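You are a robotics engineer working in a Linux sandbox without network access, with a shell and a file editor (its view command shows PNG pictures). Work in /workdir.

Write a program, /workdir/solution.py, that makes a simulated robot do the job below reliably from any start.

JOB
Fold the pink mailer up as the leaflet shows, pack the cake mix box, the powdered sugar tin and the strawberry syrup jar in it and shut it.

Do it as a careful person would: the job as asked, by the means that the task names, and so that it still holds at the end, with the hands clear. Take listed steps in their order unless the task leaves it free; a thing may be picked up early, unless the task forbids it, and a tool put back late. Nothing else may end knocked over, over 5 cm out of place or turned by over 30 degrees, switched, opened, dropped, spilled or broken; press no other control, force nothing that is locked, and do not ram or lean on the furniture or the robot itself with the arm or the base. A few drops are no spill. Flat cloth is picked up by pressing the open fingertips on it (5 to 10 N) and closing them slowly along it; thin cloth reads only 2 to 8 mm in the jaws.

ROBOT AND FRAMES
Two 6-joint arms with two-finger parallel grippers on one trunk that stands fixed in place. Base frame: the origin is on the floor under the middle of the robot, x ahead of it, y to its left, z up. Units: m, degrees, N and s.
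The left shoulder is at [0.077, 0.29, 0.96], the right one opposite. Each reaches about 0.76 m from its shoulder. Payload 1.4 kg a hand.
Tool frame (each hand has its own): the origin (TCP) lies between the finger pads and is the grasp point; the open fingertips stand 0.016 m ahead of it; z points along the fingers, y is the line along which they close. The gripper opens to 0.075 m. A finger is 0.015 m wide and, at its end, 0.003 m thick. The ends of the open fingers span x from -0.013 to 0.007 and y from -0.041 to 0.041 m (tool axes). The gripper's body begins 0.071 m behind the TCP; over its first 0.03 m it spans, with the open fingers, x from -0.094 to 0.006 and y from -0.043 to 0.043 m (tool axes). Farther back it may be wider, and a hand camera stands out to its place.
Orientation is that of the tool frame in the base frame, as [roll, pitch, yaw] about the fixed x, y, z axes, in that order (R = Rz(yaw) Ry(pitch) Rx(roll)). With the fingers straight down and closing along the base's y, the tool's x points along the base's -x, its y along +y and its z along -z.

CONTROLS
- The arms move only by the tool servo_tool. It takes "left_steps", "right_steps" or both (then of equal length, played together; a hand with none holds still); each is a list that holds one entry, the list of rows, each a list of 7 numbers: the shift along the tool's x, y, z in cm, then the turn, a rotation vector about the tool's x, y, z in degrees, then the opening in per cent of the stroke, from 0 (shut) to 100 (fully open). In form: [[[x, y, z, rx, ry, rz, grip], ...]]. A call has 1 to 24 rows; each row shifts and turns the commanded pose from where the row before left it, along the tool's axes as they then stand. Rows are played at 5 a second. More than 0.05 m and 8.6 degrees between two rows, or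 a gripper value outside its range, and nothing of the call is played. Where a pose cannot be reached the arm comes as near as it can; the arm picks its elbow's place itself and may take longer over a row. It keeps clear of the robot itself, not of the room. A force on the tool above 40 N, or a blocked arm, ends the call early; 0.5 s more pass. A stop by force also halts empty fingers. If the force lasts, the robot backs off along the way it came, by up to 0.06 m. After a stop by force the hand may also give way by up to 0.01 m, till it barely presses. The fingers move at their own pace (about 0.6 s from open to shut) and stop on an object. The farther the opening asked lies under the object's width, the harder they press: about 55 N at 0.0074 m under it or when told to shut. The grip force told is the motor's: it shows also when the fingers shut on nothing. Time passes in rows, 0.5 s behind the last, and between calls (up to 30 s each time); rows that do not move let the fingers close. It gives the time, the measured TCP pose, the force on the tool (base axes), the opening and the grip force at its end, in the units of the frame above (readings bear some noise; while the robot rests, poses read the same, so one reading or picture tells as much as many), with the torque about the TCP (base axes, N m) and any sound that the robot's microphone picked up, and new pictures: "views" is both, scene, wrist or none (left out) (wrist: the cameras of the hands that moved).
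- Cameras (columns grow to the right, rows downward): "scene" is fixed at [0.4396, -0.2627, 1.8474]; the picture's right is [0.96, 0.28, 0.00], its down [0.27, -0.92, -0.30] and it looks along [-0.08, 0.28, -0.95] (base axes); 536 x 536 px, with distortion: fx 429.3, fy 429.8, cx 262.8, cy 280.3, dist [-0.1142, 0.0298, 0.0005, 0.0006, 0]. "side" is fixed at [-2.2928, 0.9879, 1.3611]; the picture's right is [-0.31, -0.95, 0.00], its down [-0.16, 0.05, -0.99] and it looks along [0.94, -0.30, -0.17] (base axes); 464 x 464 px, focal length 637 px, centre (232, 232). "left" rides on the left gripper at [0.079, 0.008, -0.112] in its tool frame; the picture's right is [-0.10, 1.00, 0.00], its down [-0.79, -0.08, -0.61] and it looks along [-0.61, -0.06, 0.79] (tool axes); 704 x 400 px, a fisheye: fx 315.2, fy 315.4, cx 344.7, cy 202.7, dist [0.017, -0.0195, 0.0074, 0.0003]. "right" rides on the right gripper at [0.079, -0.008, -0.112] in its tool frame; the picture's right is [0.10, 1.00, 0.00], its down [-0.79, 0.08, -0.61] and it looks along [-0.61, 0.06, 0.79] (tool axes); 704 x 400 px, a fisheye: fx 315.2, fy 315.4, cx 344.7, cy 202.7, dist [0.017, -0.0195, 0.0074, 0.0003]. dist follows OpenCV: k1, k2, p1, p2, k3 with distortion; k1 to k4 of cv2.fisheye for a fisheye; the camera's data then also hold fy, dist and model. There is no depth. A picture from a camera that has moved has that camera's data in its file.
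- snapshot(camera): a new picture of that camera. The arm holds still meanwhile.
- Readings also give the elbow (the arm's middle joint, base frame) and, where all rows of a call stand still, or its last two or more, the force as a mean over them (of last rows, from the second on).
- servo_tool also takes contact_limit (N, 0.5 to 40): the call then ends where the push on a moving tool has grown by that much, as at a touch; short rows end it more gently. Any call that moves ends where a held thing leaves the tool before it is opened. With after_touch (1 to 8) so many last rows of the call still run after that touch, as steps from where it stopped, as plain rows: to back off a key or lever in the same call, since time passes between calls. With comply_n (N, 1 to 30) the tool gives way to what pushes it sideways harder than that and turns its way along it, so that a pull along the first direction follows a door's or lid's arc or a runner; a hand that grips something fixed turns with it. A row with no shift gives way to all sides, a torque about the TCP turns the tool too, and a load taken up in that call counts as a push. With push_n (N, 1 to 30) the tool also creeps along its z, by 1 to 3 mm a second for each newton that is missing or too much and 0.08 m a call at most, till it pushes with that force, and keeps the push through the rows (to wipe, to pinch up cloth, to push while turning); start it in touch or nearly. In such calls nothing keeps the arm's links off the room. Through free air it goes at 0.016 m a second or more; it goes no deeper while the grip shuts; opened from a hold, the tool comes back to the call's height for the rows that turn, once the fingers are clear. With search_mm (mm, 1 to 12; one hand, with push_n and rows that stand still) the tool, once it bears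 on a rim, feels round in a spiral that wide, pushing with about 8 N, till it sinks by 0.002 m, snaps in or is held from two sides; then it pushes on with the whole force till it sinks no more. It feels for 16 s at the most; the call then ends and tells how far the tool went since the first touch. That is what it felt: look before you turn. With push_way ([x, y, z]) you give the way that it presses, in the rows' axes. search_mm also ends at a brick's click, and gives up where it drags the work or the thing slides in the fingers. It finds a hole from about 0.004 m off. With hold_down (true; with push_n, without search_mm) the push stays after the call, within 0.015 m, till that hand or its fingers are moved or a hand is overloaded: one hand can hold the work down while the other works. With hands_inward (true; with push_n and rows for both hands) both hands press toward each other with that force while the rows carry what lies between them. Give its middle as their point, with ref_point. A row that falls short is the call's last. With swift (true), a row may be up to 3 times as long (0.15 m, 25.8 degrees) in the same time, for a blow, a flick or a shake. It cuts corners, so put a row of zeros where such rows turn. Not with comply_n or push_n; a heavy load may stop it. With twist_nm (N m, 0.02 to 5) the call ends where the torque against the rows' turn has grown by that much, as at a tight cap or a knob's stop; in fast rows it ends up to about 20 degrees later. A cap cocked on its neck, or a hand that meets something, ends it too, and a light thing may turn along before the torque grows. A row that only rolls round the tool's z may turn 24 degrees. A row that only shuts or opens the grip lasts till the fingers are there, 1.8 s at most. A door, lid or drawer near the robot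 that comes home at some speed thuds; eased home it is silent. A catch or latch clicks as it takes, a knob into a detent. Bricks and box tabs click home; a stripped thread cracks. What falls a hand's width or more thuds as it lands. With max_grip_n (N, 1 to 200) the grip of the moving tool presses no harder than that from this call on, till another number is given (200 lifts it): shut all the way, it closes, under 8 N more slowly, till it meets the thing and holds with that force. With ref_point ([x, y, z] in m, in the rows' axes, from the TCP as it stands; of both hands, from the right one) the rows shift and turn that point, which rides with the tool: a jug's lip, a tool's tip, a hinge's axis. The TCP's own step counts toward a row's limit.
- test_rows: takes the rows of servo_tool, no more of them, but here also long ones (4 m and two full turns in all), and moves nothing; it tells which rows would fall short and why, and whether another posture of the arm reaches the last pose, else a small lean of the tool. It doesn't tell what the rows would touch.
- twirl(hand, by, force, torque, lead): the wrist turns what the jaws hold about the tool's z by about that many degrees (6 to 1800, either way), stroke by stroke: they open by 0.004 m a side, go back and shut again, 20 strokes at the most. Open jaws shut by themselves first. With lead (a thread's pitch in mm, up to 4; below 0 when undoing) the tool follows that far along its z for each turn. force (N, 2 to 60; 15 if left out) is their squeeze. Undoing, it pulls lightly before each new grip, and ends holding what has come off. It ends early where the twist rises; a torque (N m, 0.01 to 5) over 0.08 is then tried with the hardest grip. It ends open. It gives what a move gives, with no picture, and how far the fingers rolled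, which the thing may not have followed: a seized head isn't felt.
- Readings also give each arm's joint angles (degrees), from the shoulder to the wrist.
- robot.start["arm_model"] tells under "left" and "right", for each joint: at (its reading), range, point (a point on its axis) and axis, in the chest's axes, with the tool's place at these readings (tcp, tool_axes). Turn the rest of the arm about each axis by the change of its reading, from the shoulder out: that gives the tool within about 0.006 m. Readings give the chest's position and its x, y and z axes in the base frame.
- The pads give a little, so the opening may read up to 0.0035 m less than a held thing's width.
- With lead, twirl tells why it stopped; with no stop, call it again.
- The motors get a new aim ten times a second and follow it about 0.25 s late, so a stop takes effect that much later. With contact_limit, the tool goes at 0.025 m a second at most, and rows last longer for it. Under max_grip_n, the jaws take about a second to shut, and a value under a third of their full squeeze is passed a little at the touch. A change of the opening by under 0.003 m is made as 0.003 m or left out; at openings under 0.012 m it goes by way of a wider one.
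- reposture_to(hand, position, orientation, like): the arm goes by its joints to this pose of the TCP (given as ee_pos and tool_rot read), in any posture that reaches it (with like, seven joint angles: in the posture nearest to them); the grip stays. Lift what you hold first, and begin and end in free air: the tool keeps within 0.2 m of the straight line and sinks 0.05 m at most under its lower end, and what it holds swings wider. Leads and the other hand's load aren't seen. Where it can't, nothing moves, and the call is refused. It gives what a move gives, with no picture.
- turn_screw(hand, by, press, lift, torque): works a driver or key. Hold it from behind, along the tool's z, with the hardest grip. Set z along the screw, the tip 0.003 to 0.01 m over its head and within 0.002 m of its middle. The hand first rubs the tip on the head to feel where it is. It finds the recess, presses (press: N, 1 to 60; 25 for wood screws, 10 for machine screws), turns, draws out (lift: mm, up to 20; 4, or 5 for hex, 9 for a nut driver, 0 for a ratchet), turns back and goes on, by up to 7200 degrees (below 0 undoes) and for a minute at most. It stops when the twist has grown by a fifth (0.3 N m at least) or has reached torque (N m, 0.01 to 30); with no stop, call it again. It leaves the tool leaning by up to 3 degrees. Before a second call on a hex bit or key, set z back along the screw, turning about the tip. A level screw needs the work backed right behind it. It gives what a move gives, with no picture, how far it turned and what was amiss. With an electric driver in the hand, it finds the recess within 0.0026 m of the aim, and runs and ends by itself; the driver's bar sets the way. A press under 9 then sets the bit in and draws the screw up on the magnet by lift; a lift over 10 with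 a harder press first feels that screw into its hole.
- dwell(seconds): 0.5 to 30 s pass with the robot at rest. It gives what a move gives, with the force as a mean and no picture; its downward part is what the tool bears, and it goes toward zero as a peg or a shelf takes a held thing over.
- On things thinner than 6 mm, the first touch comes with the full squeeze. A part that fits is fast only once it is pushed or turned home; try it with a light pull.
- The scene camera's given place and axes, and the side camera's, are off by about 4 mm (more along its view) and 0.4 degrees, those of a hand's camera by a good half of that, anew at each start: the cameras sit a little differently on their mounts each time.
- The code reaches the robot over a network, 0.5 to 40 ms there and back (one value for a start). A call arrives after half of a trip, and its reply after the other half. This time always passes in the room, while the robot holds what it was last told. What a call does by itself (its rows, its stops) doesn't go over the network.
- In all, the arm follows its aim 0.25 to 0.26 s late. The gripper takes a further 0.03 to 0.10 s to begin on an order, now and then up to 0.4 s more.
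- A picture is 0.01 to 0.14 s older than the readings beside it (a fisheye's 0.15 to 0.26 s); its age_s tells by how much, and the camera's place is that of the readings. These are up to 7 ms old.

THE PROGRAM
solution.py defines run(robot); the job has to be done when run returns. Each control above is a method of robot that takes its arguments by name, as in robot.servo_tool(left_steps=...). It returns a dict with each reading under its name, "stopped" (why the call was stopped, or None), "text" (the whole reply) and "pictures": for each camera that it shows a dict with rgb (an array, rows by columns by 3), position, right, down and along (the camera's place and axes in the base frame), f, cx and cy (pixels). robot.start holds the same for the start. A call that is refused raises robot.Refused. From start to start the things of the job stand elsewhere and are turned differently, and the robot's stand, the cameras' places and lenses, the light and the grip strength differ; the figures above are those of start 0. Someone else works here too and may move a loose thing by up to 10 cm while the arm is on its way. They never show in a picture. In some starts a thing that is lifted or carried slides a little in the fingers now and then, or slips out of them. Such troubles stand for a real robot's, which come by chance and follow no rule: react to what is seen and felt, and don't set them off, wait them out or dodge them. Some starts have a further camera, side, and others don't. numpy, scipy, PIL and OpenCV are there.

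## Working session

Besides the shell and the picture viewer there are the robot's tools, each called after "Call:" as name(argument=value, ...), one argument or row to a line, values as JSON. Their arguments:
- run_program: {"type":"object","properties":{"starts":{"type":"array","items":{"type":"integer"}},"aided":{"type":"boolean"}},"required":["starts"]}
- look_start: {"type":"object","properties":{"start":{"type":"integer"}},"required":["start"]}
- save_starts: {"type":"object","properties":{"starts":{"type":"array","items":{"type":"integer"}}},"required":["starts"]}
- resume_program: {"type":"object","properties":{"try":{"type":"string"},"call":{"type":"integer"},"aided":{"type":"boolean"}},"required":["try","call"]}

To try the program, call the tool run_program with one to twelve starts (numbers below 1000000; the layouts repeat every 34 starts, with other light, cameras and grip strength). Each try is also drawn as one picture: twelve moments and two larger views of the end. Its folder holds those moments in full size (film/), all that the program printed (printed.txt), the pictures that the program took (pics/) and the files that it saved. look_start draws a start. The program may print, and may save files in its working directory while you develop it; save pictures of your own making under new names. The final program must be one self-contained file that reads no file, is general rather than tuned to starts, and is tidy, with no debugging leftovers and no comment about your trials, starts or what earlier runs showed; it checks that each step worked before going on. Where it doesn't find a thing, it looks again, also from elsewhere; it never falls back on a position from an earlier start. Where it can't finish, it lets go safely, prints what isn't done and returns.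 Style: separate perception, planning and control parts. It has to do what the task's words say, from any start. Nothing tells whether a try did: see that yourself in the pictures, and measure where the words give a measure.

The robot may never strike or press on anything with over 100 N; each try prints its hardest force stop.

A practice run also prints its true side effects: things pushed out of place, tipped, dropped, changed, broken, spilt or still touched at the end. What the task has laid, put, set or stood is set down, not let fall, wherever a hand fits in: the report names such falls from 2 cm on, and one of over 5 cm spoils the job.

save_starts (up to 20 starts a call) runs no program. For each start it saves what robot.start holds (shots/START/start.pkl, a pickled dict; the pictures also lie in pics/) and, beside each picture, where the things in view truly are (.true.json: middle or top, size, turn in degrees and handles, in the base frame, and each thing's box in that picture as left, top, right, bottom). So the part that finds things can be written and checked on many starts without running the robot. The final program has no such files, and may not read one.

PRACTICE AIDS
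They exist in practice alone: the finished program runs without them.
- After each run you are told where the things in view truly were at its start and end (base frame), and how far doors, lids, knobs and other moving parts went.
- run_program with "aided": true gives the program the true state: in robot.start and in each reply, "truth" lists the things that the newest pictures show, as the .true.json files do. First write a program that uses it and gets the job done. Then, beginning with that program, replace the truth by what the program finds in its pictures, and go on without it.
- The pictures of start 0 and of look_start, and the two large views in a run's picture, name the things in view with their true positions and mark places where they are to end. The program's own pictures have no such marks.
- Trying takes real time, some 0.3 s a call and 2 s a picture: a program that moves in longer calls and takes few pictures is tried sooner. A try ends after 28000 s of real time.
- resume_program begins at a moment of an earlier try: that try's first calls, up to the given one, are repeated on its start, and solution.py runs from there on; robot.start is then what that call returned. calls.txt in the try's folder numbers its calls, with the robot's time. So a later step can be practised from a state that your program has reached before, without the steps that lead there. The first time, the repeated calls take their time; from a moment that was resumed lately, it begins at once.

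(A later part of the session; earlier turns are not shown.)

```bash
cd /workdir; cat src/e_planning.py src/f_control.py
```

```text
# ---------------------------------------------------------------------------------------------
# Planning: poses, clearance, routes
# ---------------------------------------------------------------------------------------------

@dataclass
class Way:
    """A waypoint of one hand."""
    pose: np.ndarray
    width: float = 0
    force: np.ndarray = field(default_factory=lambda: np.zeros(3))     # pressed on the world, base axes
    at: np.ndarray = field(default_factory=tip)                        # where it acts, tool frame
    angles: dict = field(default_factory=dict)                         # creases as they then stand
    touch: tuple = ()                                                  # panels that the fingers may meet
    room: float = 12                                                   # the clearance that is ample here
    carry: np.ndarray = field(default_factory=lambda: np.eye(4))       # how the mailer has then been moved

    def moved(self, F, x=0, y=0, z=0):
        """The same waypoint, shifted along the axes of frame F and without force."""
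        return replace(self, pose=shift(*F[:3, :3] @ (x, y, z)) @ self.pose, force=np.zeros(3))

    def pressing(self, F, force, at=None):
        return replace(self, force=F[:3, :3] @ np.array(force, float), at=self.at if at is None else at)


def way(F, point, camera, lean=(0, 0), width=0, finger=0, **more):
    """Fingers down at a point of frame F. The camera lies toward the heading `camera`, and the hand's
    top leans by `lean` toward x and y. `finger` picks the tip that is placed: 1, -1, or 0 for the middle."""
    at = tip(finger * width / 2)
    R = turn((-lean[1], lean[0], 0)) @ rz(camera + 180) @ DOWN
    return Way(F @ frame(R, np.array(point) - R @ at), width, at=at, **more)


class Stance:
    """An arm at a waypoint, with what is needed to measure its clearance."""

    def __init__(self, arm, w):
        q, self.room = arm.joints(w.pose)
        self.pose, self.width, self.load = w.pose, w.width, arm.load
        self.true = balls(links(arm.hand, q + arm.offsets), w.width) + arm.base_error
        if w.force.any():
            q = q + arm.torques(q, w) / STIFFNESS
            self.room = min(self.room, room_of(q) + 2)
        self.read = balls(links(arm.hand, q), w.width)

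    def ease(self):
        """Room to the joint limits and to the trunk's plate: 1 is ample, 0 is none."""
        over = np.concatenate([self.read, self.true])[:, ::2] - (160, 868)
        plate = np.where(over.max(1) > 0, np.hypot(*np.maximum(over, 0).T), over.max(1)) - np.tile(RADII, 2)
        return min(self.room / 7, (plate.min() + 4) / 14)

    def clearance(self, mailer, blocks=(), touch=(), wanted=12):
        """Room to the table, the mailer and the blocks, in parts of what is wanted."""
        hand = hand_points(self.width)
        points = np.vstack([apply(self.pose, np.vstack([hand, self.load])), self.true[HAND_BALLS:]])
        radii = np.r_[np.zeros(len(hand) + len(self.load)), RADII[HAND_BALLS:]]
        frames = np.array(list(mailer.frames().values()) + [b.pose for b in blocks])
        edges = np.concatenate([EDGES] + [[b.edges] for b in blocks])
        middle, half = np.array([(CARD / 2, 0)] * len(EDGES) + [(b.size[2] / 2,) * 2 for b in blocks]).T[:, :, None]
        local = (points - frames[:, None, :3, 3]) @ frames[:, :3, :3]
        beside = (local[..., :2] @ edges[..., :2].transpose(0, 2, 1) + edges[:, None, :, 2]).max(-1)
        gaps = np.hypot(beside.clip(0), (np.abs(local[..., 2] - middle) - half).clip(0)) - radii
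        height = points[:, 2] - radii - TABLE - CARD
        if touch:
            fingers = np.arange(len(points)) < (len(hand) if 'palm' in touch else 2 * len(FINGER))
            flat = (frames[:, 2, 2] > 0.99) & (np.abs(frames[:, 2, 3] - TABLE) < 10)
            met = [i for i, name in enumerate(NAMES + [b.name for b in blocks]) if name in touch or (flat[i] and name in PANELS)]
            gaps[np.ix_(met, fingers)] = np.inf
            height[fingers] += np.where(hand[fingers[:len(hand)], 2] > -20, np.inf, 4)
        return min(gaps.min() - 3, height.min()) / wanted


def arms_gap(one, other):
    """Room between stances of the two arms, as the controller reckons it and as it truly is."""
    least = np.inf
    for side in ('read', 'true'):
        a, b = (np.vstack([getattr(s, side) for s in stances]) for stances in (one, other))
        least = min(least, (cdist(a, b) - np.tile(RADII, len(one))[:, None] - np.tile(RADII, len(other))).min())
    return (least + 3) / 15


PARKED = {hand: way(np.eye(4), (250, 400 * s, 980), 180 + 20 * s) for hand, s in zip(HANDS, SIDES)}


class Planner:
    """Rates and chooses ways for the arms among the mailer and the blocks."""

    def __init__(self, arms):
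        self.arms = arms
        self.mailer = None
        self.blocks = []
        self.table = None       # lines round the part of the table that things were seen to stand on

    def rate(self, hand, ways, beat=-np.inf):
        """The least room along the waypoints (1 at most), and their stances. Gives up below `beat`."""
        stances, worst = [], 1.0
        for w in ways:
            stances.append(Stance(self.arms[hand], w))
            worst = min(worst, stances[-1].ease())
            if worst <= beat:
                return worst, stances
        for w, stance in zip(ways, stances):
            mailer = Mailer(w.carry @ self.mailer.pose, {**self.mailer.angles, **w.angles})
            worst = min(worst, stance.clearance(mailer, self.blocks, w.touch, w.room))
            if worst <= beat:
                break
        return worst, stances

    def best(self, options, beside=(), floor=0.0, rated=None):
        """Of options (cost, hand, waypoints, ...), the one with the most room less its cost, and that
        value. `beside` are stances of the other arm; `rated` keeps ratings from call to call."""
        chosen, value = None, floor
        rated = {} if rated is None else rated
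        for option in sorted(options, key=lambda o: o[0]):
            cost, hand, ways = option[:3]
            if 1 - cost <= value:
                break
            if id(option) not in rated:
                rated[id(option)] = self.rate(hand, ways, value + cost if not beside else cost)
            room, stances = rated[id(option)]
            if beside and room - cost > value:
                room = min(room, arms_gap(stances, beside))
            if room - cost > value:
                chosen, value = option, room - cost
        return chosen, value

    def best_pair(self, workers, helpers):
        """The best of the workers' options together with one of the other hand's (hand -> options)."""
        ranked, rated = [], {}
        for option in workers:
            room, stances = self.rate(option[1], option[2], option[0])
            if room > option[0]:
                ranked.append((room - option[0], option, stances))
        chosen, value = None, 0.0
        for own, option, stances in sorted(ranked, key=lambda r: -r[0]):
            if own <= value:
                break
            helper, helps = self.best(helpers[OTHER[option[1]]], stances, value + option[0], rated)
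            if helper:
                chosen, value = (option, helper), min(own, helps - option[0])
        return chosen, value

    def route(self, goals):
        """Waypoints that take the hands in `goals` there through free air: hand -> list, of equal lengths."""
        rng = np.random.default_rng(0)
        for extra, wanted in ((0, 20), (3, 14), (6, 10), (10, 6)):
            nodes = {hand: self._stops(hand, goals.get(hand), extra, rng) for hand in HANDS}
            legs = {}
            path = self._search(nodes, lambda a, b: self._free(nodes, legs, a, b, wanted))
            if path:
                return {hand: [w for a, b in zip(path, path[1:]) for w in legs[hand, a[k], b[k]][0]]
                        for k, hand in enumerate(HANDS) if hand in goals}
        raise Trouble('no free route for the arms')

    def _stops(self, hand, goal, extra, rng):
        """Joint angles and widths of the start, the goal and places to pass by."""
        arm = self.arms[hand]
        ends = [arm.goal] + ([goal] if goal else [])
        passes = []
        if goal:
            for end in ends:
                passes += [end.moved(np.eye(4), z=60), end.moved(end.pose, z=-60), end.moved(end.pose, z=-50).moved(np.eye(4), z=110)]
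            passes.append(replace(PARKED[hand], width=goal.width))
            for k in range(extra):
                near = blend(ends[k % 2].pose, PARKED[hand].pose, rng.uniform(0, 0.7))
                passes.append(Way(shift(*rng.normal((0, 0, 50), 50)) @ near, ends[k % 2].width))
        stops = [(*arm.joints(w.pose), w.width) for w in ends + passes]
        return [(q, width) for k, (q, room, width) in enumerate(stops) if k < len(ends) or room > 3]

    @staticmethod
    def _search(nodes, free):
        """Shortest path over pairs of stops; legs are tested only when they are about to be used."""
        Q = [np.array([q for q, _ in nodes[hand]]) for hand in HANDS]
        cost = [np.abs((q[:, None] - q) * (1, 1, 1, .6, .6, .4)).max(-1) for q in Q]
        pairs = list(product(*(range(len(q)) for q in Q)))
        goal = tuple(min(1, len(q) - 1) for q in Q)

        def length(a, b):
            parts = [cost[k][a[k], b[k]] for k in (0, 1)]
            return max(parts) + 0.3 * min(parts) + 0.05

        queue, seen = [(0, 0, [(0, 0)])], set()
        while queue:
            _, gone, path = heappop(queue)
            if path[-1] in seen or (len(path) > 1 and not free(*path[-2:])):
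                continue
            if path[-1] == goal:
                return path
            seen.add(path[-1])
            for pair in pairs:
                if pair not in seen:
                    far = gone + length(path[-1], pair)
                    heappush(queue, (far + length(pair, goal), far, path + [pair]))
        return None

    def _free(self, nodes, legs, a, b, wanted, count=12):
        for k, hand in enumerate(HANDS):
            if (hand, a[k], b[k]) not in legs:
                arm, (qa, wa), (qb, wb) = self.arms[hand], nodes[hand][a[k]], nodes[hand][b[k]]
                ways = [Way(arm.pose_at(qa + (qb - qa) * t), wa + (wb - wa) * t) for t in np.linspace(0, 1, count + 1)]
                stances = [Stance(arm, w) for w in ways]
                ok = True
                if a[k] != b[k]:
                    rooms = [min(s.ease() * 2, s.clearance(self.mailer, self.blocks, (), wanted)) for s in stances]
                    ok = self._keeps(rooms, a[k] == 0, b[k] == 1)
                legs[hand, a[k], b[k]] = ways[1:], stances, ok
        (_, left, left_ok), (_, right, right_ok) = (legs[hand, a[k], b[k]] for k, hand in enumerate(HANDS))
        return left_ok and right_ok and self._keeps([0.7 * arms_gap([a], [b]) for a, b in zip(left, right)], True, True)

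    @staticmethod
    def _keeps(rooms, from_start, to_goal):
        """Whether a leg keeps its room; next to the route's ends it may have as little as they have."""
        needed = np.ones(len(rooms))
        fade = np.linspace(0, 1.5, len(rooms))
        if from_start:
            needed = np.minimum(needed, rooms[0] - 0.1 + fade)
        if to_goal:
            needed = np.minimum(needed, rooms[-1] - 0.1 + fade[::-1])
        return bool((np.array(rooms) >= needed).all())
# ---------------------------------------------------------------------------------------------
# Control
# ---------------------------------------------------------------------------------------------

STIFFNESS = np.array([80, 80, 80, 10, 10, 10.]) * 1000      # N mm for each radian
BACKLASH = np.radians([.2, .12, .07, .08, .15, .04])
FRICTION = np.radians([.39, .5, .4, .85, .72, .8])
SAG = np.radians([0, -.15, -.2, 0, 0, 0])
MAX_ROWS, ROW = 24, (49, 8.5)


class Stopped(Trouble):
    """A move ended before its last row."""


def read_pose(reply, hand):
    R = Rotation.from_euler('xyz', reply[hand + '_tool_rot'], degrees=True).as_matrix()
    return frame(R, np.array(reply[hand + '_ee_pos']) * 1000)


class Arm:
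    """One arm: its readings, what it was last told, and the errors between readings and truth."""

    def __init__(self, hand, reply):
        self.hand = hand
        self.errors = np.zeros(15)          # joint offsets, shift of the base, shift and turn of the camera
        self.command = read_pose(reply, hand)
        self.sense = np.zeros(6)            # the way in which each joint last moved
        self.trim = np.zeros(6)
        self.holding = False                # while it is, the jaws are told to shut
        self.load = np.zeros((0, 3))        # points on what it carries, in the tool frame
        self.weight = 0.0
        self.read(reply)
        self.goal = Way(self.pose(), self.width)

    @property
    def offsets(self):
        return self.errors[:6]

    @property
    def base_error(self):
        return self.errors[6:9]

    def read(self, reply):
        self.q = joints_for(self.hand, read_pose(reply, self.hand))[0]
        self.force = np.array(reply[self.hand + '_force'])
        self.width = reply[self.hand + '_gripper_width'] * 1000
        lag = joints_for(self.hand, self.command)[0] - self.q
        self.slack = BACKLASH * np.clip(1.5 * lag / self.friction(self.q), -1, 1)

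    def pose_at(self, q, errors=None):
        errors = self.errors if errors is None else errors
        return shift(*errors[6:9]) @ forward(self.hand, q + errors[:6])

    def pose(self):
        """Where the tool truly is."""
        return self.pose_at(self.q - self.slack)

    def joints(self, pose):
        """The readings at which the tool truly has this pose, and their room to the limits."""
        q, room = joints_for(self.hand, shift(*-self.base_error) @ pose)
        q = q - self.offsets
        return q, min(room + 3, room_of(q))

    def friction(self, q, torques=0.0):
        """How far each joint trails its command; that grows with the load that it bears."""
        return FRICTION + 0.13 * np.abs(weight_torques(self.hand, q) - torques) / STIFFNESS

    def torques(self, q, w):
        """What the joints must add to press as the waypoint asks and to bear the load."""
        force = w.force + (0, 0, self.weight)
        return jacobian(self.hand, q + self.offsets).T @ np.r_[force, np.cross(w.pose[:3, :3] @ w.at, w.force)]

    def aim(self, w):
        """The command that leads to a waypoint, led on by the joints' friction and by the force to be applied."""
        q = self.joints(w.pose)[0]
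        sense = np.clip(self.sense + (q - self.joints(self.goal.pose)[0]) / np.radians(.15), -1, 1)
        self.trim[sense * self.sense <= 0] = 0
        self.sense, self.goal = sense, w
        torques = self.torques(q, w)
        lead = sense * (self.friction(q, torques) + BACKLASH) + SAG + self.trim + torques / STIFFNESS
        return forward(self.hand, np.clip(q + lead, LOW, HIGH))

    def rows(self, target, count):
        """So many rows that take the command to the target."""
        opening = 0 if self.holding else np.clip(self.goal.width / OPEN * 100, 0, 100)
        poses = [blend(self.command, target, t) for t in np.linspace(0, 1, count + 1)]
        steps = [inverse(a) @ b for a, b in zip(poses, poses[1:])]
        self.command = target
        return [[round(float(v), 5) for v in (*step[:3, 3] / 10, *turn_vector(step[:3, :3]), opening)] for step in steps]

    def miss(self):
        """By how much the goal's working point is missed."""
        return apply(self.goal.pose, self.goal.at) - apply(self.pose(), self.goal.at)

    def lean_into_error(self):
        """Sets the lead of each joint that stands off its goal so that the next row takes it there."""
        error = self.joints(self.goal.pose)[0] - (self.q - self.slack)
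        off = np.abs(error) > np.radians([.12, .12, .15, .25, .25, .4])
        short = off & (error * self.sense > 0.9 * np.abs(error))
        self.trim[short] += np.clip(0.8 * error[short], -.015, .015)
        self.trim[off & ~short] = 0
        self.sense[off] = np.sign(error[off])

    def forget_command(self, reply):
        self.command, self.sense, self.trim = read_pose(reply, self.hand), np.zeros(6), np.zeros(6)
        self.read(reply)
        self.goal = Way(self.pose(), self.goal.width)


def between(a, b, t):
    return replace(b, pose=blend(a.pose, b.pose, t), width=a.width + (b.width - a.width) * t,
                   force=a.force + (b.force - a.force) * t, at=a.at + (b.at - a.at) * t)


class Rig:
    """Moves the arms along waypoints."""

    def __init__(self, robot):
        self.robot = robot
        self.reply = robot.start
        self.arms = {hand: Arm(hand, self.reply) for hand in HANDS}
        self.clicks = 0

    def move(self, paths, step=15, hold=0, views=None, carrying=False, **options):
        """Plays paths (hand -> waypoints) together, in rows of `step` mm, then `hold` rows at rest."""
        ways = {hand: w + w[-1:] * hold for hand, w in self._divide(paths, step).items()}
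        done, count = 0, len(next(iter(ways.values())))
        while done < count:
            rows, served = {hand: [] for hand in ways}, []
            while done < count and len(served) <= MAX_ROWS - 4:
                aims = {hand: self.arms[hand].aim(path[done]) for hand, path in ways.items()}
                parts = int(max(max(np.divide(apart(self.arms[hand].command, aim), ROW)) for hand, aim in aims.items())) + 1
                for hand, aim in aims.items():
                    rows[hand] += self.arms[hand].rows(aim, parts)
                served += [done] * parts
                done += 1
            if views and done == count:
                options['views'] = views
            try:
                self._take(self.robot.servo_tool(**{hand + '_steps': [r] for hand, r in rows.items()}, **options), paths)
            except Stopped as stop:
                # Card that springs off a finger is told like a lost load.
                let_go = re.search(r'row (\d+).*left the tool', str(stop))
                if carrying or not let_go:
                    raise
                done = served[np.clip(int(let_go[1]) - 1, 0, len(served) - 1)]

    def _divide(self, paths, step):
        paths = {hand: [self.arms[hand].goal] + list(ways) for hand, ways in paths.items()}
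        count = max(map(len, paths.values()))
        paths = {hand: ways + ways[-1:] * (count - len(ways)) for hand, ways in paths.items()}
        progress = [0]
        for k in range(count - 1):
            spans = [(*apart(w[k].pose, w[k + 1].pose), np.linalg.norm(w[k].force - w[k + 1].force)) for w in paths.values()]
            progress.append(progress[-1] + max((np.array(spans) / (step, min(0.3 * step, 6.5), 3)).max(), 1e-3))
        marks = np.linspace(0, progress[-1], int(np.ceil(progress[-1])) + 1)[1:]
        places = [(min(int(p), count - 2), p) for p in np.interp(marks, progress, range(count))]
        return {hand: [between(w[k], w[k + 1], p - k) for k, p in places] for hand, w in paths.items()}

    def _take(self, reply, hands):
        self.reply = reply
        self.clicks += sum(line.count('click') for line in reply['text'].splitlines() if line.startswith('heard'))
        for arm in self.arms.values():
            arm.read(reply)
        if reply['stopped'] or 'short' in reply['text']:
            for hand in hands:
                self.arms[hand].forget_command(reply)
            raise Stopped(reply['stopped'] or 'a pose could not be reached')

    def settle(self, hands, within=1.5, tries=3):
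        """Works off what friction leaves between the hands and their goals."""
        for _ in range(tries):
            off = [hand for hand in hands if np.linalg.norm(self.arms[hand].miss()) > within]
            if not off:
                return
            for hand in off:
                self.arms[hand].lean_into_error()
            self.move({hand: [self.arms[hand].goal] for hand in off}, hold=1)

    def grip(self, hand, width, force=200, hold=0):
        """Sets the jaws and leaves the arm as it is; gives the width that they reach."""
        arm = self.arms[hand]
        arm.holding, arm.goal = width == 0, replace(arm.goal, width=width)
        arm.load, arm.weight = np.zeros((0, 3)), 0.0
        self.move({hand: [arm.goal]}, hold=hold, max_grip_n=force)
        for _ in range(3):
            if self.reply[hand + '_grip_force'] > 0.5 * min(force, 40) or abs(arm.width - width) < 2.5:
                break
            self.move({hand: [arm.goal]}, hold=1)
        if arm.holding:
            arm.goal = replace(arm.goal, width=arm.width)
        return arm.width
```

```bash
cd /workdir; cat src/g_steps.py
```

```text
# ---------------------------------------------------------------------------------------------
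# Planning: the moves of each step
# ---------------------------------------------------------------------------------------------

CREASE_MOMENT = {'front': 300, 'back ear': 90, 'inner': 170, 'wing': 100, 'lid': 270, 'flap': 250}     # N mm
WALL_LEAN = 34
FLAP_GRIP = 43      # how far from its crease the flap is pushed


def kind(name):
    return name if isinstance(name, str) else name[0]


def pinch_lift_ways(mailer, name, along, camera, lean, top):
    """Open jaws across a flat panel: hover, set down, and roll about the inner tip to `top` degrees."""
    E, length = mailer.crease(name), PANELS[name].length
    inner = -1 if camera == 0 else 1
    width = min(OPEN, length + 11)
    touch = (name,)
    down = way(E, (along, width - length - 7, CARD + 6 * abs(sin(lean))), camera, (lean, -2), width, inner, touch=touch)
    pivot = E @ shift(along, width - length - 7, CARD)
    rolled = [replace(down, pose=pivot @ frame(rx(-a)) @ inverse(pivot) @ down.pose, angles={name: a}) for a in (0, top / 2, top)]
    return [down.moved(E, z=45), down] + [w.pressing(E, (0, 0, -n)) for w, n in zip(rolled, (20, 20, 14))]


def pinch_lift_options(mailer, name, places, tops):
    return [(0.004 * abs(lean) + 0.015 * (tops[0] - top) + 0.02 * k, hand, pinch_lift_ways(mailer, name, along, camera, lean, top), top)
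            for hand, camera, lean, top, (k, along) in product(HANDS, (0, 180), (0, 15, -15, 30, -30), tops, enumerate(places))]


def scoop_ways(mailer, name, along, camera, lean, last):
    """The inner face of one finger comes down outside a lifted panel's edge and folds it to `last` degrees."""
    E, length, first = mailer.crease(name), PANELS[name].length, mailer.angle(name)
    outer = 1 if camera == 0 else -1
    force = CREASE_MOMENT[kind(name)] / length
    ways = []
    for a in np.linspace(first, last, 9):
        radius = length - np.interp(a, [10, 60, 90], [1, 10, 15])
        behind = a - np.interp(a, [10, 25, 60, 90], [5, 10, 4, 1.5])
        w = way(E, (along, -radius * cos(behind), CARD / 2 + radius * sin(behind)), camera,
                (lean, -np.interp(a, [10, 60, 120, 160], [15, 15, 5, 0])), np.interp(a, [10, 60, 90], [45, 35, 24]),
                outer, angles={name: a}, touch=(name,))
        inward, onward = np.interp(a, [10, 50, 80], [1.2, .8, 0]) * force, (a > first) * np.interp(a, [130, 150], [0.9, 2 if name == 'front' else 1]) * force
        ways.append(w.pressing(E, (0, inward * cos(a) + onward * sin(a), onward * cos(a) - inward * sin(a))))
    return [ways[0].moved(E, y=-13, z=50), ways[0].moved(E, y=-13)] + ways


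def hold_options(mailer, hand, places, states, press):
    """Shut fingertips that press on the card at one of the places while the creases pass through `states`."""
    options = []
    toward = np.degrees(np.arctan2(*apply(inverse(mailer.pose), MOUNT[hand])[1::-1]))
    leans = [(0, 0)] + list(product((22, 40), (0, 35, -35, 70, -70, 105, -105)))
    for (k, place), (tilt, side), camera in product(enumerate(places), leans, (0, 50, -50, 95, -95)):
        if tilt > 30 and abs(wrap(side - camera)) > 125:
            continue
        lean = tilt * cos(toward + side), tilt * sin(toward + side)
        down = way(mailer.pose, (*place, CARD + 4 * sin(tilt)), toward + camera, lean, touch=('base',))
        options.append((0.004 * tilt + 0.05 * k, hand, [down.moved(mailer.pose, z=45), down.pressing(mailer.pose, (0, 0, -press))] +
                        [replace(down, angles=s) for s in states]))
    return options


def scoop_plan(planner, name, places, last, holds, press):
    mailer = planner.mailer
    states = [{name: a} for a in (mailer.angle(name), 90, 120, last)]
    workers = [(0.004 * abs(lean) + 0.02 * k, hand, scoop_ways(mailer, name, along, camera, lean, last), (along, camera, lean))
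               for hand, camera, lean, (k, along) in product(HANDS, (0, 180), (0, 15, -15, 30, -30), enumerate(places))]
    helpers = {hand: hold_options(mailer, hand, holds, states, press) for hand in HANDS}
    return planner.best_pair(workers, helpers)


def overfold_options(mailer, hand, side):
    """Shut fingertips that help to press the front wall down, past the angle at which its ears meet the sides."""
    E, options = mailer.crease('front'), []
    for along, camera, lean in product((60, 40), (0, 180, -90, 90, -135, -45), (0, 15, 25)):
        ways = [way(E @ about(rx(-a), (0, 0, CARD / 2)), (side * along, -66, 0), 0, angles={'front': a}, touch=('front',)) for a in (138, 158)]
        ways = [replace(w, pose=way(E, apply(inverse(E) @ w.pose, w.at), camera, (side * lean, 0)).pose) for w in ways]
        options.append((0.004 * lean + 0.002 * (60 - along), hand, [ways[0].moved(E, z=45), ways[0], ways[1].pressing(E, (0, 0, -30))]))
    return options


def touching(w, mailer, name, force=0.0):
    """The waypoint, shifted till its fingers just touch a panel's outer face, and pushing on it."""
    F = mailer.bent(w.angles).frames()[name]
    outline = np.array(PANELS[name].outline, np.float32)
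    points = apply(inverse(F) @ w.pose, hand_points(w.width)[:2 * len(FINGER)])
    near = points[np.abs(points[:, 2]) < 45]
    beyond = np.array([-cv2.pointPolygonTest(outline, (float(x), float(y)), True) for x, y, _ in near])
    depth = (near[:, 2] - 1.2 * np.maximum(beyond, 0) ** 1.5).max()
    return w.moved(F, z=-depth).pressing(F, (0, 0, force))


def clamp_options(mailer, name, angle, places, states, height=45, width=50):
    """Jaws that come down astride a standing wall and hold it at `angle`."""
    W = mailer.crease(name) @ about(rx(90 - angle), (0, 0, CARD / 2))
    options = {hand: [] for hand in HANDS}
    for hand, camera, lean, (k, along) in product(HANDS, (0, 180), (0, 15, -15, 30, -30, 42, -42), enumerate(places)):
        down = way(W, (along, 0, height), camera, (lean, 0), width, touch=(name,))
        shut = [replace(down, width=CARD, angles={name: angle, **s}) for s in states]
        options[hand].append((0.004 * abs(lean) + 0.04 * k, hand, [down.moved(W, z=60), down] + shut))
    return options


def front_ear_ways(mailer, side, wall, camera, swing, lean, last):
    """Shut fingers that sweep a front ear round, from behind its outer face."""
    name, M = ('front ear', side), mailer.pose
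    ways = []
    for a in np.linspace(mailer.angle(name) - 8, last, 9):
        angles = {'front': wall, name: a}
        point = apply(inverse(M) @ mailer.bent(angles).frames()[name], (side * 151, -110, 0))
        w = way(M, point, 90 + side * (camera + swing * (a / last - 0.5)), (side * lean[0], lean[1]), angles=angles, touch=(name,))
        ways.append(touching(w, mailer, name, 2.0 * (a > mailer.angle(name))))
    return [ways[0].moved(M, y=-14, z=55), ways[0].moved(M, y=-14)] + ways + [ways[5].moved(M, z=55)]


def front_ear_plan(planner, side, wall, last):
    mailer = planner.mailer
    workers = [(0.004 * np.hypot(*lean) + 0.001 * abs(camera - 90), hand, front_ear_ways(mailer, side, wall, camera, swing, lean, last))
               for camera, swing, lean in product((90, 120, 150, 180, 210), (0, 60), [(0, 0), (15, 0), (28, 0), (15, -15), (15, 15)])
               for hand in HANDS]
    states = [{('front ear', side): a} for a in (0, last)]
    return planner.best_pair(workers, clamp_options(mailer, 'front', wall, [-side * x for x in (45, 25, 65)], states))


def back_ear_options(mailer, side, hand, last):
    """Shut fingers that bend a standing back ear inward, from behind its outer face."""
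    name, M = ('back ear', side), mailer.pose
    options = []
    for lean, tilt in product((0, 12, 24), (34, 26)):
        ways = []
        for a in np.linspace(mailer.angle(name) - 8, last, 6):
            point = apply(inverse(M) @ mailer.bent({name: a}).frames()[name], (side * 148, 110, 0))
            w = way(M, point, -90, (side * lean, -tilt), angles={name: a}, touch=(name,))
            ways.append(touching(w, mailer, name, 2.0 * (a > mailer.angle(name))))
        options.append((0.004 * lean + 0.01 * (34 - tilt), hand, [ways[0].moved(M, x=side * 12, y=-30, z=50), ways[0].moved(M, x=side * 12)] + ways))
    return options


def crank_ways(mailer, side, spot, lean, stroke, back, splay, stop=92):
    """Jaws that take a standing back ear at `spot`. They first turn with it, so that the back wall rises
    by `stroke`, and then press it down to its stop while it pivots between them and the hand leans
    `back`. The ear is splayed, to keep the fingers off the front ear. Gives the waypoints of both parts."""
    name, M, first = ('back ear', side), mailer.pose, mailer.angle('back')
    ear = mailer.bent({name: 90}).frames()[name]
    point = apply(inverse(M) @ ear, (side * spot[0], spot[1], CARD / 2))
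    start = way(M, point, -90, (0, lean), CARD, angles={name: 90, 'back': first}, touch=(name,))
    pad = np.array([-4, 0, 8])

    def turned(wall, out, slip=0.0):
        angles = {name: 90 - out, 'back': wall}
        pose = mailer.bent(angles).frames()[name] @ inverse(ear) @ start.pose @ about(ry(slip), pad)
        return replace(start, pose=pose, angles=angles)

    rise = []
    for t in np.linspace(0, 1, 5):
        w = turned(first + t * stroke, t * splay)
        rise.append(w.pressing(M, (0, 0, -6 * (t > 0)), apply(inverse(w.pose) @ M, (side * 90, 5, 0))))
    rest = stop - first - stroke
    press = [turned(stop - rest + t * rest, splay, t * rest + t * t * back).pressing(M, (0, -2, -11), pad) for t in np.linspace(0, 1, 5)]
    opened = replace(start, width=40)
    return [opened.moved(M, y=-25, z=45), opened] + rise, press


def crank_options(mailer, hand, side):
    options = []
    for lean, end, back, splay in product(range(-6, 25, 3), (48, 45, 42), (0, 4, 8), (18, 23)):
        rise, press = crank_ways(mailer, side, (149, 101), lean, lean + end, back, splay)
        options.append((0.03 * max(60 - lean - end, 0) + 0.005 * (back + splay - 18), hand, rise + press, len(rise)))
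    return options


def roll_ways(mailer, side, along, camera, lean, tilt, radius=26):
    """Shut fingers lift a side by its edge. Then the jaws part, and the inner finger rolls it over the
    ears, close to the rim so that the rim takes its share of the bend, and closes it against the outer one."""
    outer, rim, inner = ('outer', side), ('rim', side), ('inner', side)
    E, start = mailer.crease(outer), mailer.angle(inner) + mailer.angle(rim)
    touch = (outer, rim, inner)
    finger = -1 if camera == 0 else 1

    def state(wall, top):
        share = np.interp(top - start, [0, 24, 100, 170], [0, 12, 80, 85])
        return {outer: wall, rim: share, inner: top - share}

    def spot(angles, r):
        return apply(inverse(E) @ mailer.bent(angles).frames()[inner], (side * (188 + r), side * along, 0))

    lift = []
    for wall, top, overlap, width in [(0, 0, 20, 0), (5, 14, 20, 0), (15, 27, 24, 0), (35, 27, 28, 10), (55, 26, 30, 30)]:
        angles = state(wall, start + top)
        edge, slope = spot(angles, 71), max(wall + start + top, 90 - tilt)
        overlap = min(overlap, (edge[2] - 6) / sin(slope))
        point = edge + overlap * np.array([0, cos(slope), -sin(slope)]) - (4 - width / 10) * np.array([0, sin(slope), cos(slope)])
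        w = way(E, point, camera, (lean, -tilt), width, finger, angles=angles, touch=touch)
        lift.append(w.pressing(E, np.array([0, 1.4, 1.3 * cos(wall + 20)]) * (wall > 0)))
    for wall, top, r, back, force in [(72, start + 21, 38, 24, (1.3, 0)), (86, start + 18, radius, 16, (1.8, -1)),
                                      (90, start + 35, radius, 10, (3.8, -3)), (90, 75, radius, 4, (2.5, -4.5)),
                                      (90, 95, radius, 0, (1.2, -5))]:
        angles = state(wall, top)
        w = way(E, spot(angles, r), camera, (lean, -back), 52, finger, angles=angles, touch=touch)
        lift.append(touching(w, mailer, inner).pressing(E, (0, *force)))
    close = []
    for t, (top, r, slack, down) in zip(np.linspace(0, 1, 5), [(115, 0, 10, 5), (135, 2, 7, 5), (148, 8, 4, 4), (156, 20, 3, 2), (160, 33, 3, 1)]):
        angles = state(90, top)
        point = spot(angles, radius + r) * (1 - t, 1, 1) + (t * side * 10, 0, 0)
        w = way(E, point, camera, (lean + t * (-side * WALL_LEAN - lean), 0), point[1] + 1.5 + slack, finger, angles=angles,
                touch=touch + (('front ear', side), ('back ear', side), 'palm'))
        close.append(w.pressing(E, (0, 0, -down)))
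    return [lift[0].moved(E, y=-50, z=50), lift[0].moved(E, y=-16)] + lift, close + [astride(mailer, side, 18, 12), astride(mailer, side, 10, 12, 20)]


def astride(mailer, side, height, width, press=0):
    """Jaws on both faces of a rolled side, leaning clear of the lid; from low enough, the palm bears on the rim."""
    angles = {('outer', side): 90, ('rim', side): 90, ('inner', side): 90}
    w = way(mailer.pose, (side * 104.5, 10, height), -90, (0, -WALL_LEAN), width, angles=angles,
            touch=(*angles, ('front ear', side), ('back ear', side), 'palm'))
    return w.pressing(mailer.pose, (0, 0, -press), np.array([6., 0, -71])) if press else w


def roll_options(mailer, side, hand):
    options = []
    for along, lean, tilt in product((0, -12), (18, 25, 32), (35, 28)):
        lift, close = roll_ways(mailer, side, side * along, 90 + side * 90, -side * lean, tilt)
        options.append((0.004 * abs(lean - 25) + 0.01 * (35 - tilt) - 0.004 * along, hand, lift + close, len(lift)))
    return options


# Where the goods stand in the box, and how far the hand leans away from the lid to set them there.
PLACES = {'tin': ((32, 28), (38, 42)), 'cake': ((-32, 4), (26, 32)), 'jar': ((37, -28), (21, 26))}
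WEIGHT = {'cake': 1.9, 'tin': 0.8, 'jar': 1.0}       # N


def grasp_of(good, lean, tilt=0, skew=0):
    """Open jaws round a good that stands at the origin, across its width."""
    F = frame(rz(skew) @ ry(tilt), (0, 0, good.size[2] - np.interp(lean, [45, 60], [17, 13])))
    return way(F, (0, 2 + lean / 20, 0), -90, (0, -lean), min(OPEN, good.size[0] + 22), touch=(good.name, 'board'), room=6)


def set_at(grasp, pose, **changes):
    return replace(grasp, pose=pose @ grasp.pose, **changes)


def take_ways(grasp, source):
    down = set_at(grasp, source)
    return [down.moved(down.pose, z=-15).moved(source, z=50), down]


def pack_options(mailer, good):
    """Ways that take a good from where it stands and set it in its place in the box."""
    (x, y), leans = PLACES[good.name]
    options = []
    for hand, lean, spin, skew in product(HANDS, leans, range(0, 360, 20 if good.round else 180), (0, 15, -15) if good.round else (0,)):
        grasp, source, target = grasp_of(good, lean), good.pose @ frame(rz(spin)), mailer.pose @ frame(rz(skew), (x, y, CARD))
        put = set_at(grasp, target, width=good.size[0] + 7, room=1, touch=tuple(PLACES))
        ways = take_ways(grasp, source) + [put.moved(target, y=-20, z=100), put.moved(target, y=-3, z=45), put]
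        options.append((0.004 * abs(skew) + 0.02 * abs(lean - leans[0]), hand, ways, source, target))
    return options


def free_spots(planner, good, hand):
    """Poses on the table or the board, within the hand's easy reach, where a good may stand for a while."""
    board = next(b for b in planner.blocks if b.name == 'board')
    spots = np.array(list(product(range(280, 700, 20), range(-560, 560, 20), [TABLE])), float)
    radial = np.degrees(np.arctan2(*(spots - MOUNT[hand]).T[1::-1]))
    rim = np.vstack([good.outline, (good.outline + np.roll(good.outline, 1, 0)) / 2])
    poses, worth = [], []
    for spin in (0,) if good.round else (0, 30, -30, 60, -60):
        turns = np.array([rz(a - 90 + spin) for a in radial])
        feet = spots[:, None] + (turns[:, :, :2] @ rim.T).transpose(0, 2, 1)
        on_board = -outside(apply(inverse(board.pose), spots), board.edges) - 35
        room = np.minimum(outside(apply(inverse(board.pose), feet), board.edges).min(1) - 12, -outside(spots, planner.table) - 25)
        room = np.minimum(np.maximum(room, on_board), outside(apply(inverse(planner.mailer.pose), feet), EDGES[0]).min(1) - 40)
        for b in planner.blocks:
            if b is not good and b is not board:
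                room = np.minimum(room, outside(apply(inverse(b.pose), feet), b.edges).min(1) - 15)
        for k in np.flatnonzero(room > 0):
            poses.append(frame(turns[k], spots[k] + (0, 0, board.size[2] * (on_board[k] > 0))))
            worth.append(min(room[k], 25) - 0.15 * abs(np.linalg.norm(spots[k, :2] - MOUNT[hand][:2]) - 440) - 0.2 * abs(spin))
    chosen = []
    for k in np.argsort(worth)[::-1]:
        if len(chosen) < 10 and all(max(np.divide(apart(poses[k], c), (45, 20))) > 1 for c in chosen):
            chosen.append(poses[k])
    return chosen


def fetch_plan(planner, good):
    """Ways that take a far good in whatever grasp reaches it, and set it down where it can be taken anew."""
    slants = [(0, 0)] if good.round else list(product((0, 8, -8, 15, -15, 20, -20), (0, 10, -10, 18, -18, 25, -25)))
    takes = {hand: [] for hand in HANDS}
    for hand, lean, spin, (tilt, skew) in product(HANDS, (0, 15, 30, 42, 50, 55, 60, 64), range(0, 360, 10 if good.round else 180), slants):
        grasp, source = grasp_of(good, lean, tilt, skew), good.pose @ frame(rz(spin))
        takes[hand].append((0.003 * lean + 0.025 * np.hypot(tilt, skew), hand, take_ways(grasp, source), source, grasp))
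    for taken, value in sorted((planner.best(options, floor=-0.8) for options in takes.values()), key=lambda r: -r[1]):
        if not taken:
            break
        _, hand, ways, source, grasp = taken
        for spot in free_spots(planner, good, hand):
            options = []
            for spin in range(0, 360, 20 if good.round else 180):
                target = spot @ frame(rz(spin))
                over, put = take_ways(replace(grasp, width=min(OPEN, good.size[0] + 14)), target)
                options.append((0, hand, [over, put.moved(target, z=25), put], target))
            option = planner.best(options, floor=0.3)[0]
            if option and planner.best(pack_options(planner.mailer, good.at(spot)), floor=0.4)[0]:
                return (0, hand, ways + option[2], source, option[3]), value
    return None, value


def wing_ways(mailer, side, swing, start, end, last=174, radius=47):
    """Shut fingertips sweep a wing forward and round onto the lid. They push low down, so that the lid gives little."""
    name, M, first = ('wing', side), mailer.pose, mailer.angle(('wing', side))
    ways = []
    for a in np.r_[first - 6, np.linspace(first + 15, last, 9)]:
        angles = {name: a, 'lid': mailer.angle('lid') + 7 * cos(a) * (a > first)}
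        point = apply(inverse(M) @ mailer.bent(angles).frames()[name], (side * (97 + radius), 200, 0))
        lean = side * np.interp(a, [0, 70, 170], [start[0], 30, end[0]]), -np.interp(a, [15, 140], [start[1], end[1]])
        w = way(M, point, -90 - side * swing * np.clip(a / 140, 0, 1), lean, angles=angles, touch=(name, 'lid'))
        ways.append(touching(w, mailer, name, CREASE_MOMENT['wing'] / radius * (a > first)))
    return [ways[0].moved(M, x=side * 45, y=12, z=25), ways[0].moved(M, y=12)] + ways + [ways[6].moved(M, x=side * 30, y=-25, z=30)]


def wing_plan(planner, side):
    mailer = planner.mailer
    workers = [(0.002 * abs(swing) + 0.005 * start[1], HANDS[side > 0], wing_ways(mailer, side, swing, start, end))
               for swing, start, end in product((0, 30, -30), ((25, 0), (35, 0), (35, 10), (42, 20)), ((25, 50), (10, 50)))]
    states = [{('wing', side): a} for a in (0, 90, 160)]
    return planner.best_pair(workers, clamp_options(mailer, 'front', mailer.angle('front'), [-side * x for x in (30, 55, 75)], states, 52, 24))


def twist_options(mailer, hand, last):
    """Jaws that take the flap by its edge and turn it forward, while the lid stays where it is."""
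    M, side, options = mailer.pose, 1 - 2 * (hand == 'left'), []
    for along, skew in product((50, 65, 35), (32, 42, 50)):
        def holding(lid, flap, width=CARD):
            angles = {'lid': lid, 'flap': flap}
            F = mailer.bent(angles).frames()['flap'] @ frame(rx(-90), (side * along, 336, CARD / 2))
            return way(F, (0, 0, -22), 90 - 90 * side, (side * skew, 0), width, angles=angles, touch=('flap',), room=8)

        start = holding(mailer.angle('lid'), mailer.angle('flap'), 44)
        turned = [holding(3, a).pressing(M, (0, 1, -4)) for a in np.linspace(12, last, 6)]
        free = holding(5, last, 30)
        options.append((0.003 * skew + 0.002 * abs(along - 50), hand, [start.moved(start.pose, z=-40), start] + turned + [free, free.moved(free.pose, z=-55)]))
    return options


def over_lid(mailer, along, skew, lid, flap, lean, slack):
    """Jaws across the crease between lid and flap: one tip on the flap, the other `slack` off the lid."""
    angles = {'lid': lid, 'flap': flap}
    frames, F = mailer.bent(angles).frames(), mailer.pose @ frame(rx(lean))
    point = apply(frames['flap'], (along, 269.5 + FLAP_GRIP, 0))
    width = apply(inverse(frames['lid']), point)[2] / -(frames['lid'][:3, 2] @ F[:3, 1]) + slack
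    camera = 90 - 90 * np.sign(skew)
    return way(F, apply(inverse(F), point), camera, (skew, 0), width, int(cos(camera)), angles=angles, touch=('lid', 'flap'), room=5)


def lid_ways(mailer, first, along, skew, final, tuck=128):
    """The jaws bend the flap under the lid, swing the lid down by it and lead the flap in behind the front
    wall. Then the lower fingertip comes off, and the upper one takes the lid home."""
    M = mailer.pose
    fold = [over_lid(mailer, along, skew, 3, first, 0, 27).moved(M, z=14)]
    for lid, flap, slack, force in [(5, first + 3, 27, (0.3, -5)), (8, 96, 26, (0.7, -5.5)), (7, 114, 26, (1, -5.5)),
                                    (5, tuck + 4, 22, (1, -4.5)), (6, tuck + 3, 0, (0.5, -3))]:
        fold.append(over_lid(mailer, along, skew, lid, flap, 0, slack).pressing(M, (0, *force)))
    spot = apply(inverse(mailer.bent(fold[-1].angles).frames()['lid']) @ fold[-1].pose, fold[-1].at * (1, -1, 1))

    def on_lid(lid, flap, gap, press):
        angles = {'lid': lid, 'flap': flap}
        frames = mailer.bent(angles).frames()
        upper = apply(inverse(M) @ frames['lid'], spot)
        lower = apply(inverse(M) @ frames['flap'], (along, 269.5 + np.interp(gap, [0, 25], [FLAP_GRIP, 12]), -gap))
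        _, y, z = upper - lower
        F = M @ frame(rx(np.degrees(np.arctan2(z, y))), upper)
        w = way(F, (0, 0, 0), 90 - 90 * np.sign(skew), (np.interp(lid, [10, 60], [skew, final]), 0), np.hypot(y, z), -np.sign(skew),
                angles=angles, touch=('lid', 'flap'), room=4)
        return w.pressing(M, (0, 0, -press), w.at * (1, gap > 0, 1))

    swing = [on_lid(*state) for state in [(18, tuck + 2, 0, 2.2), (33, tuck + 1, 0, 2.4), (47, tuck, 0, 2.6), (59, tuck - 3, 0, 3), (68, 115, 0, 3)]]
    home = [on_lid(*state) for state in [(70, 105, 4, 3), (73, 101, 14, 3), (81, 96, 24, 3.5), (90, 90, 25, 4)]]
    return [fold[0].moved(fold[0].pose, z=-35)] + fold + swing + home + [home[-1].moved(M, z=70)]


def lid_plan(planner):
    """One hand turns the flap level, and the other one takes it over from there."""
    mailer, plans = planner.mailer, []
    for (hand, side), last in product(zip(HANDS, (-1, 1)), (80, 70)):
        shut, value = planner.best([(0.004 * (skew + final) + 0.002 * along, hand, lid_ways(mailer, last, side * along, side * skew, side * final))
                                    for along, skew, final in product((15, 30), (26, 33, 40), (8, 16, 26))])
        if shut:
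            beside = planner.rate(hand, shut[2][:3])[1]
            options = twist_options(mailer, OTHER[hand], last)
            twist, own = planner.best([o for o in options if arms_gap(planner.rate(o[1], o[2][-3:])[1], beside) > 0.5])
            if twist:
                plans.append((min(value, own) - 0.02 * (80 - last), twist, shut))
    return max(plans, key=lambda p: p[0], default=(0, None, None))


def drag_plan(planner, target, press):
    """Both hands press on the base and slide the mailer to the target pose."""
    mailer = planner.mailer
    motions = [blend(mailer.pose, target, t) @ inverse(mailer.pose) for t in np.linspace(0, 1, 5)]
    options = {}
    for hand, side in zip(HANDS, (-1, 1)):
        options[hand] = []
        for cost, _, (over, down) in hold_options(mailer, hand, [(side * 70, 0), (side * 45, 0), (side * 60, -30)], [], press):
            ways = [replace(down, pose=m @ down.pose, carry=m) for m in motions]
            options[hand].append((cost, hand, [over] + ways + [ways[-1].moved(target, z=45)]))
    first = []
    for _ in range(4):
        option = planner.best([o for o in options['right'] if all(o is not f for f in first)])[0]
        first += [option] if option else []
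    return planner.best_pair(first, options)
```

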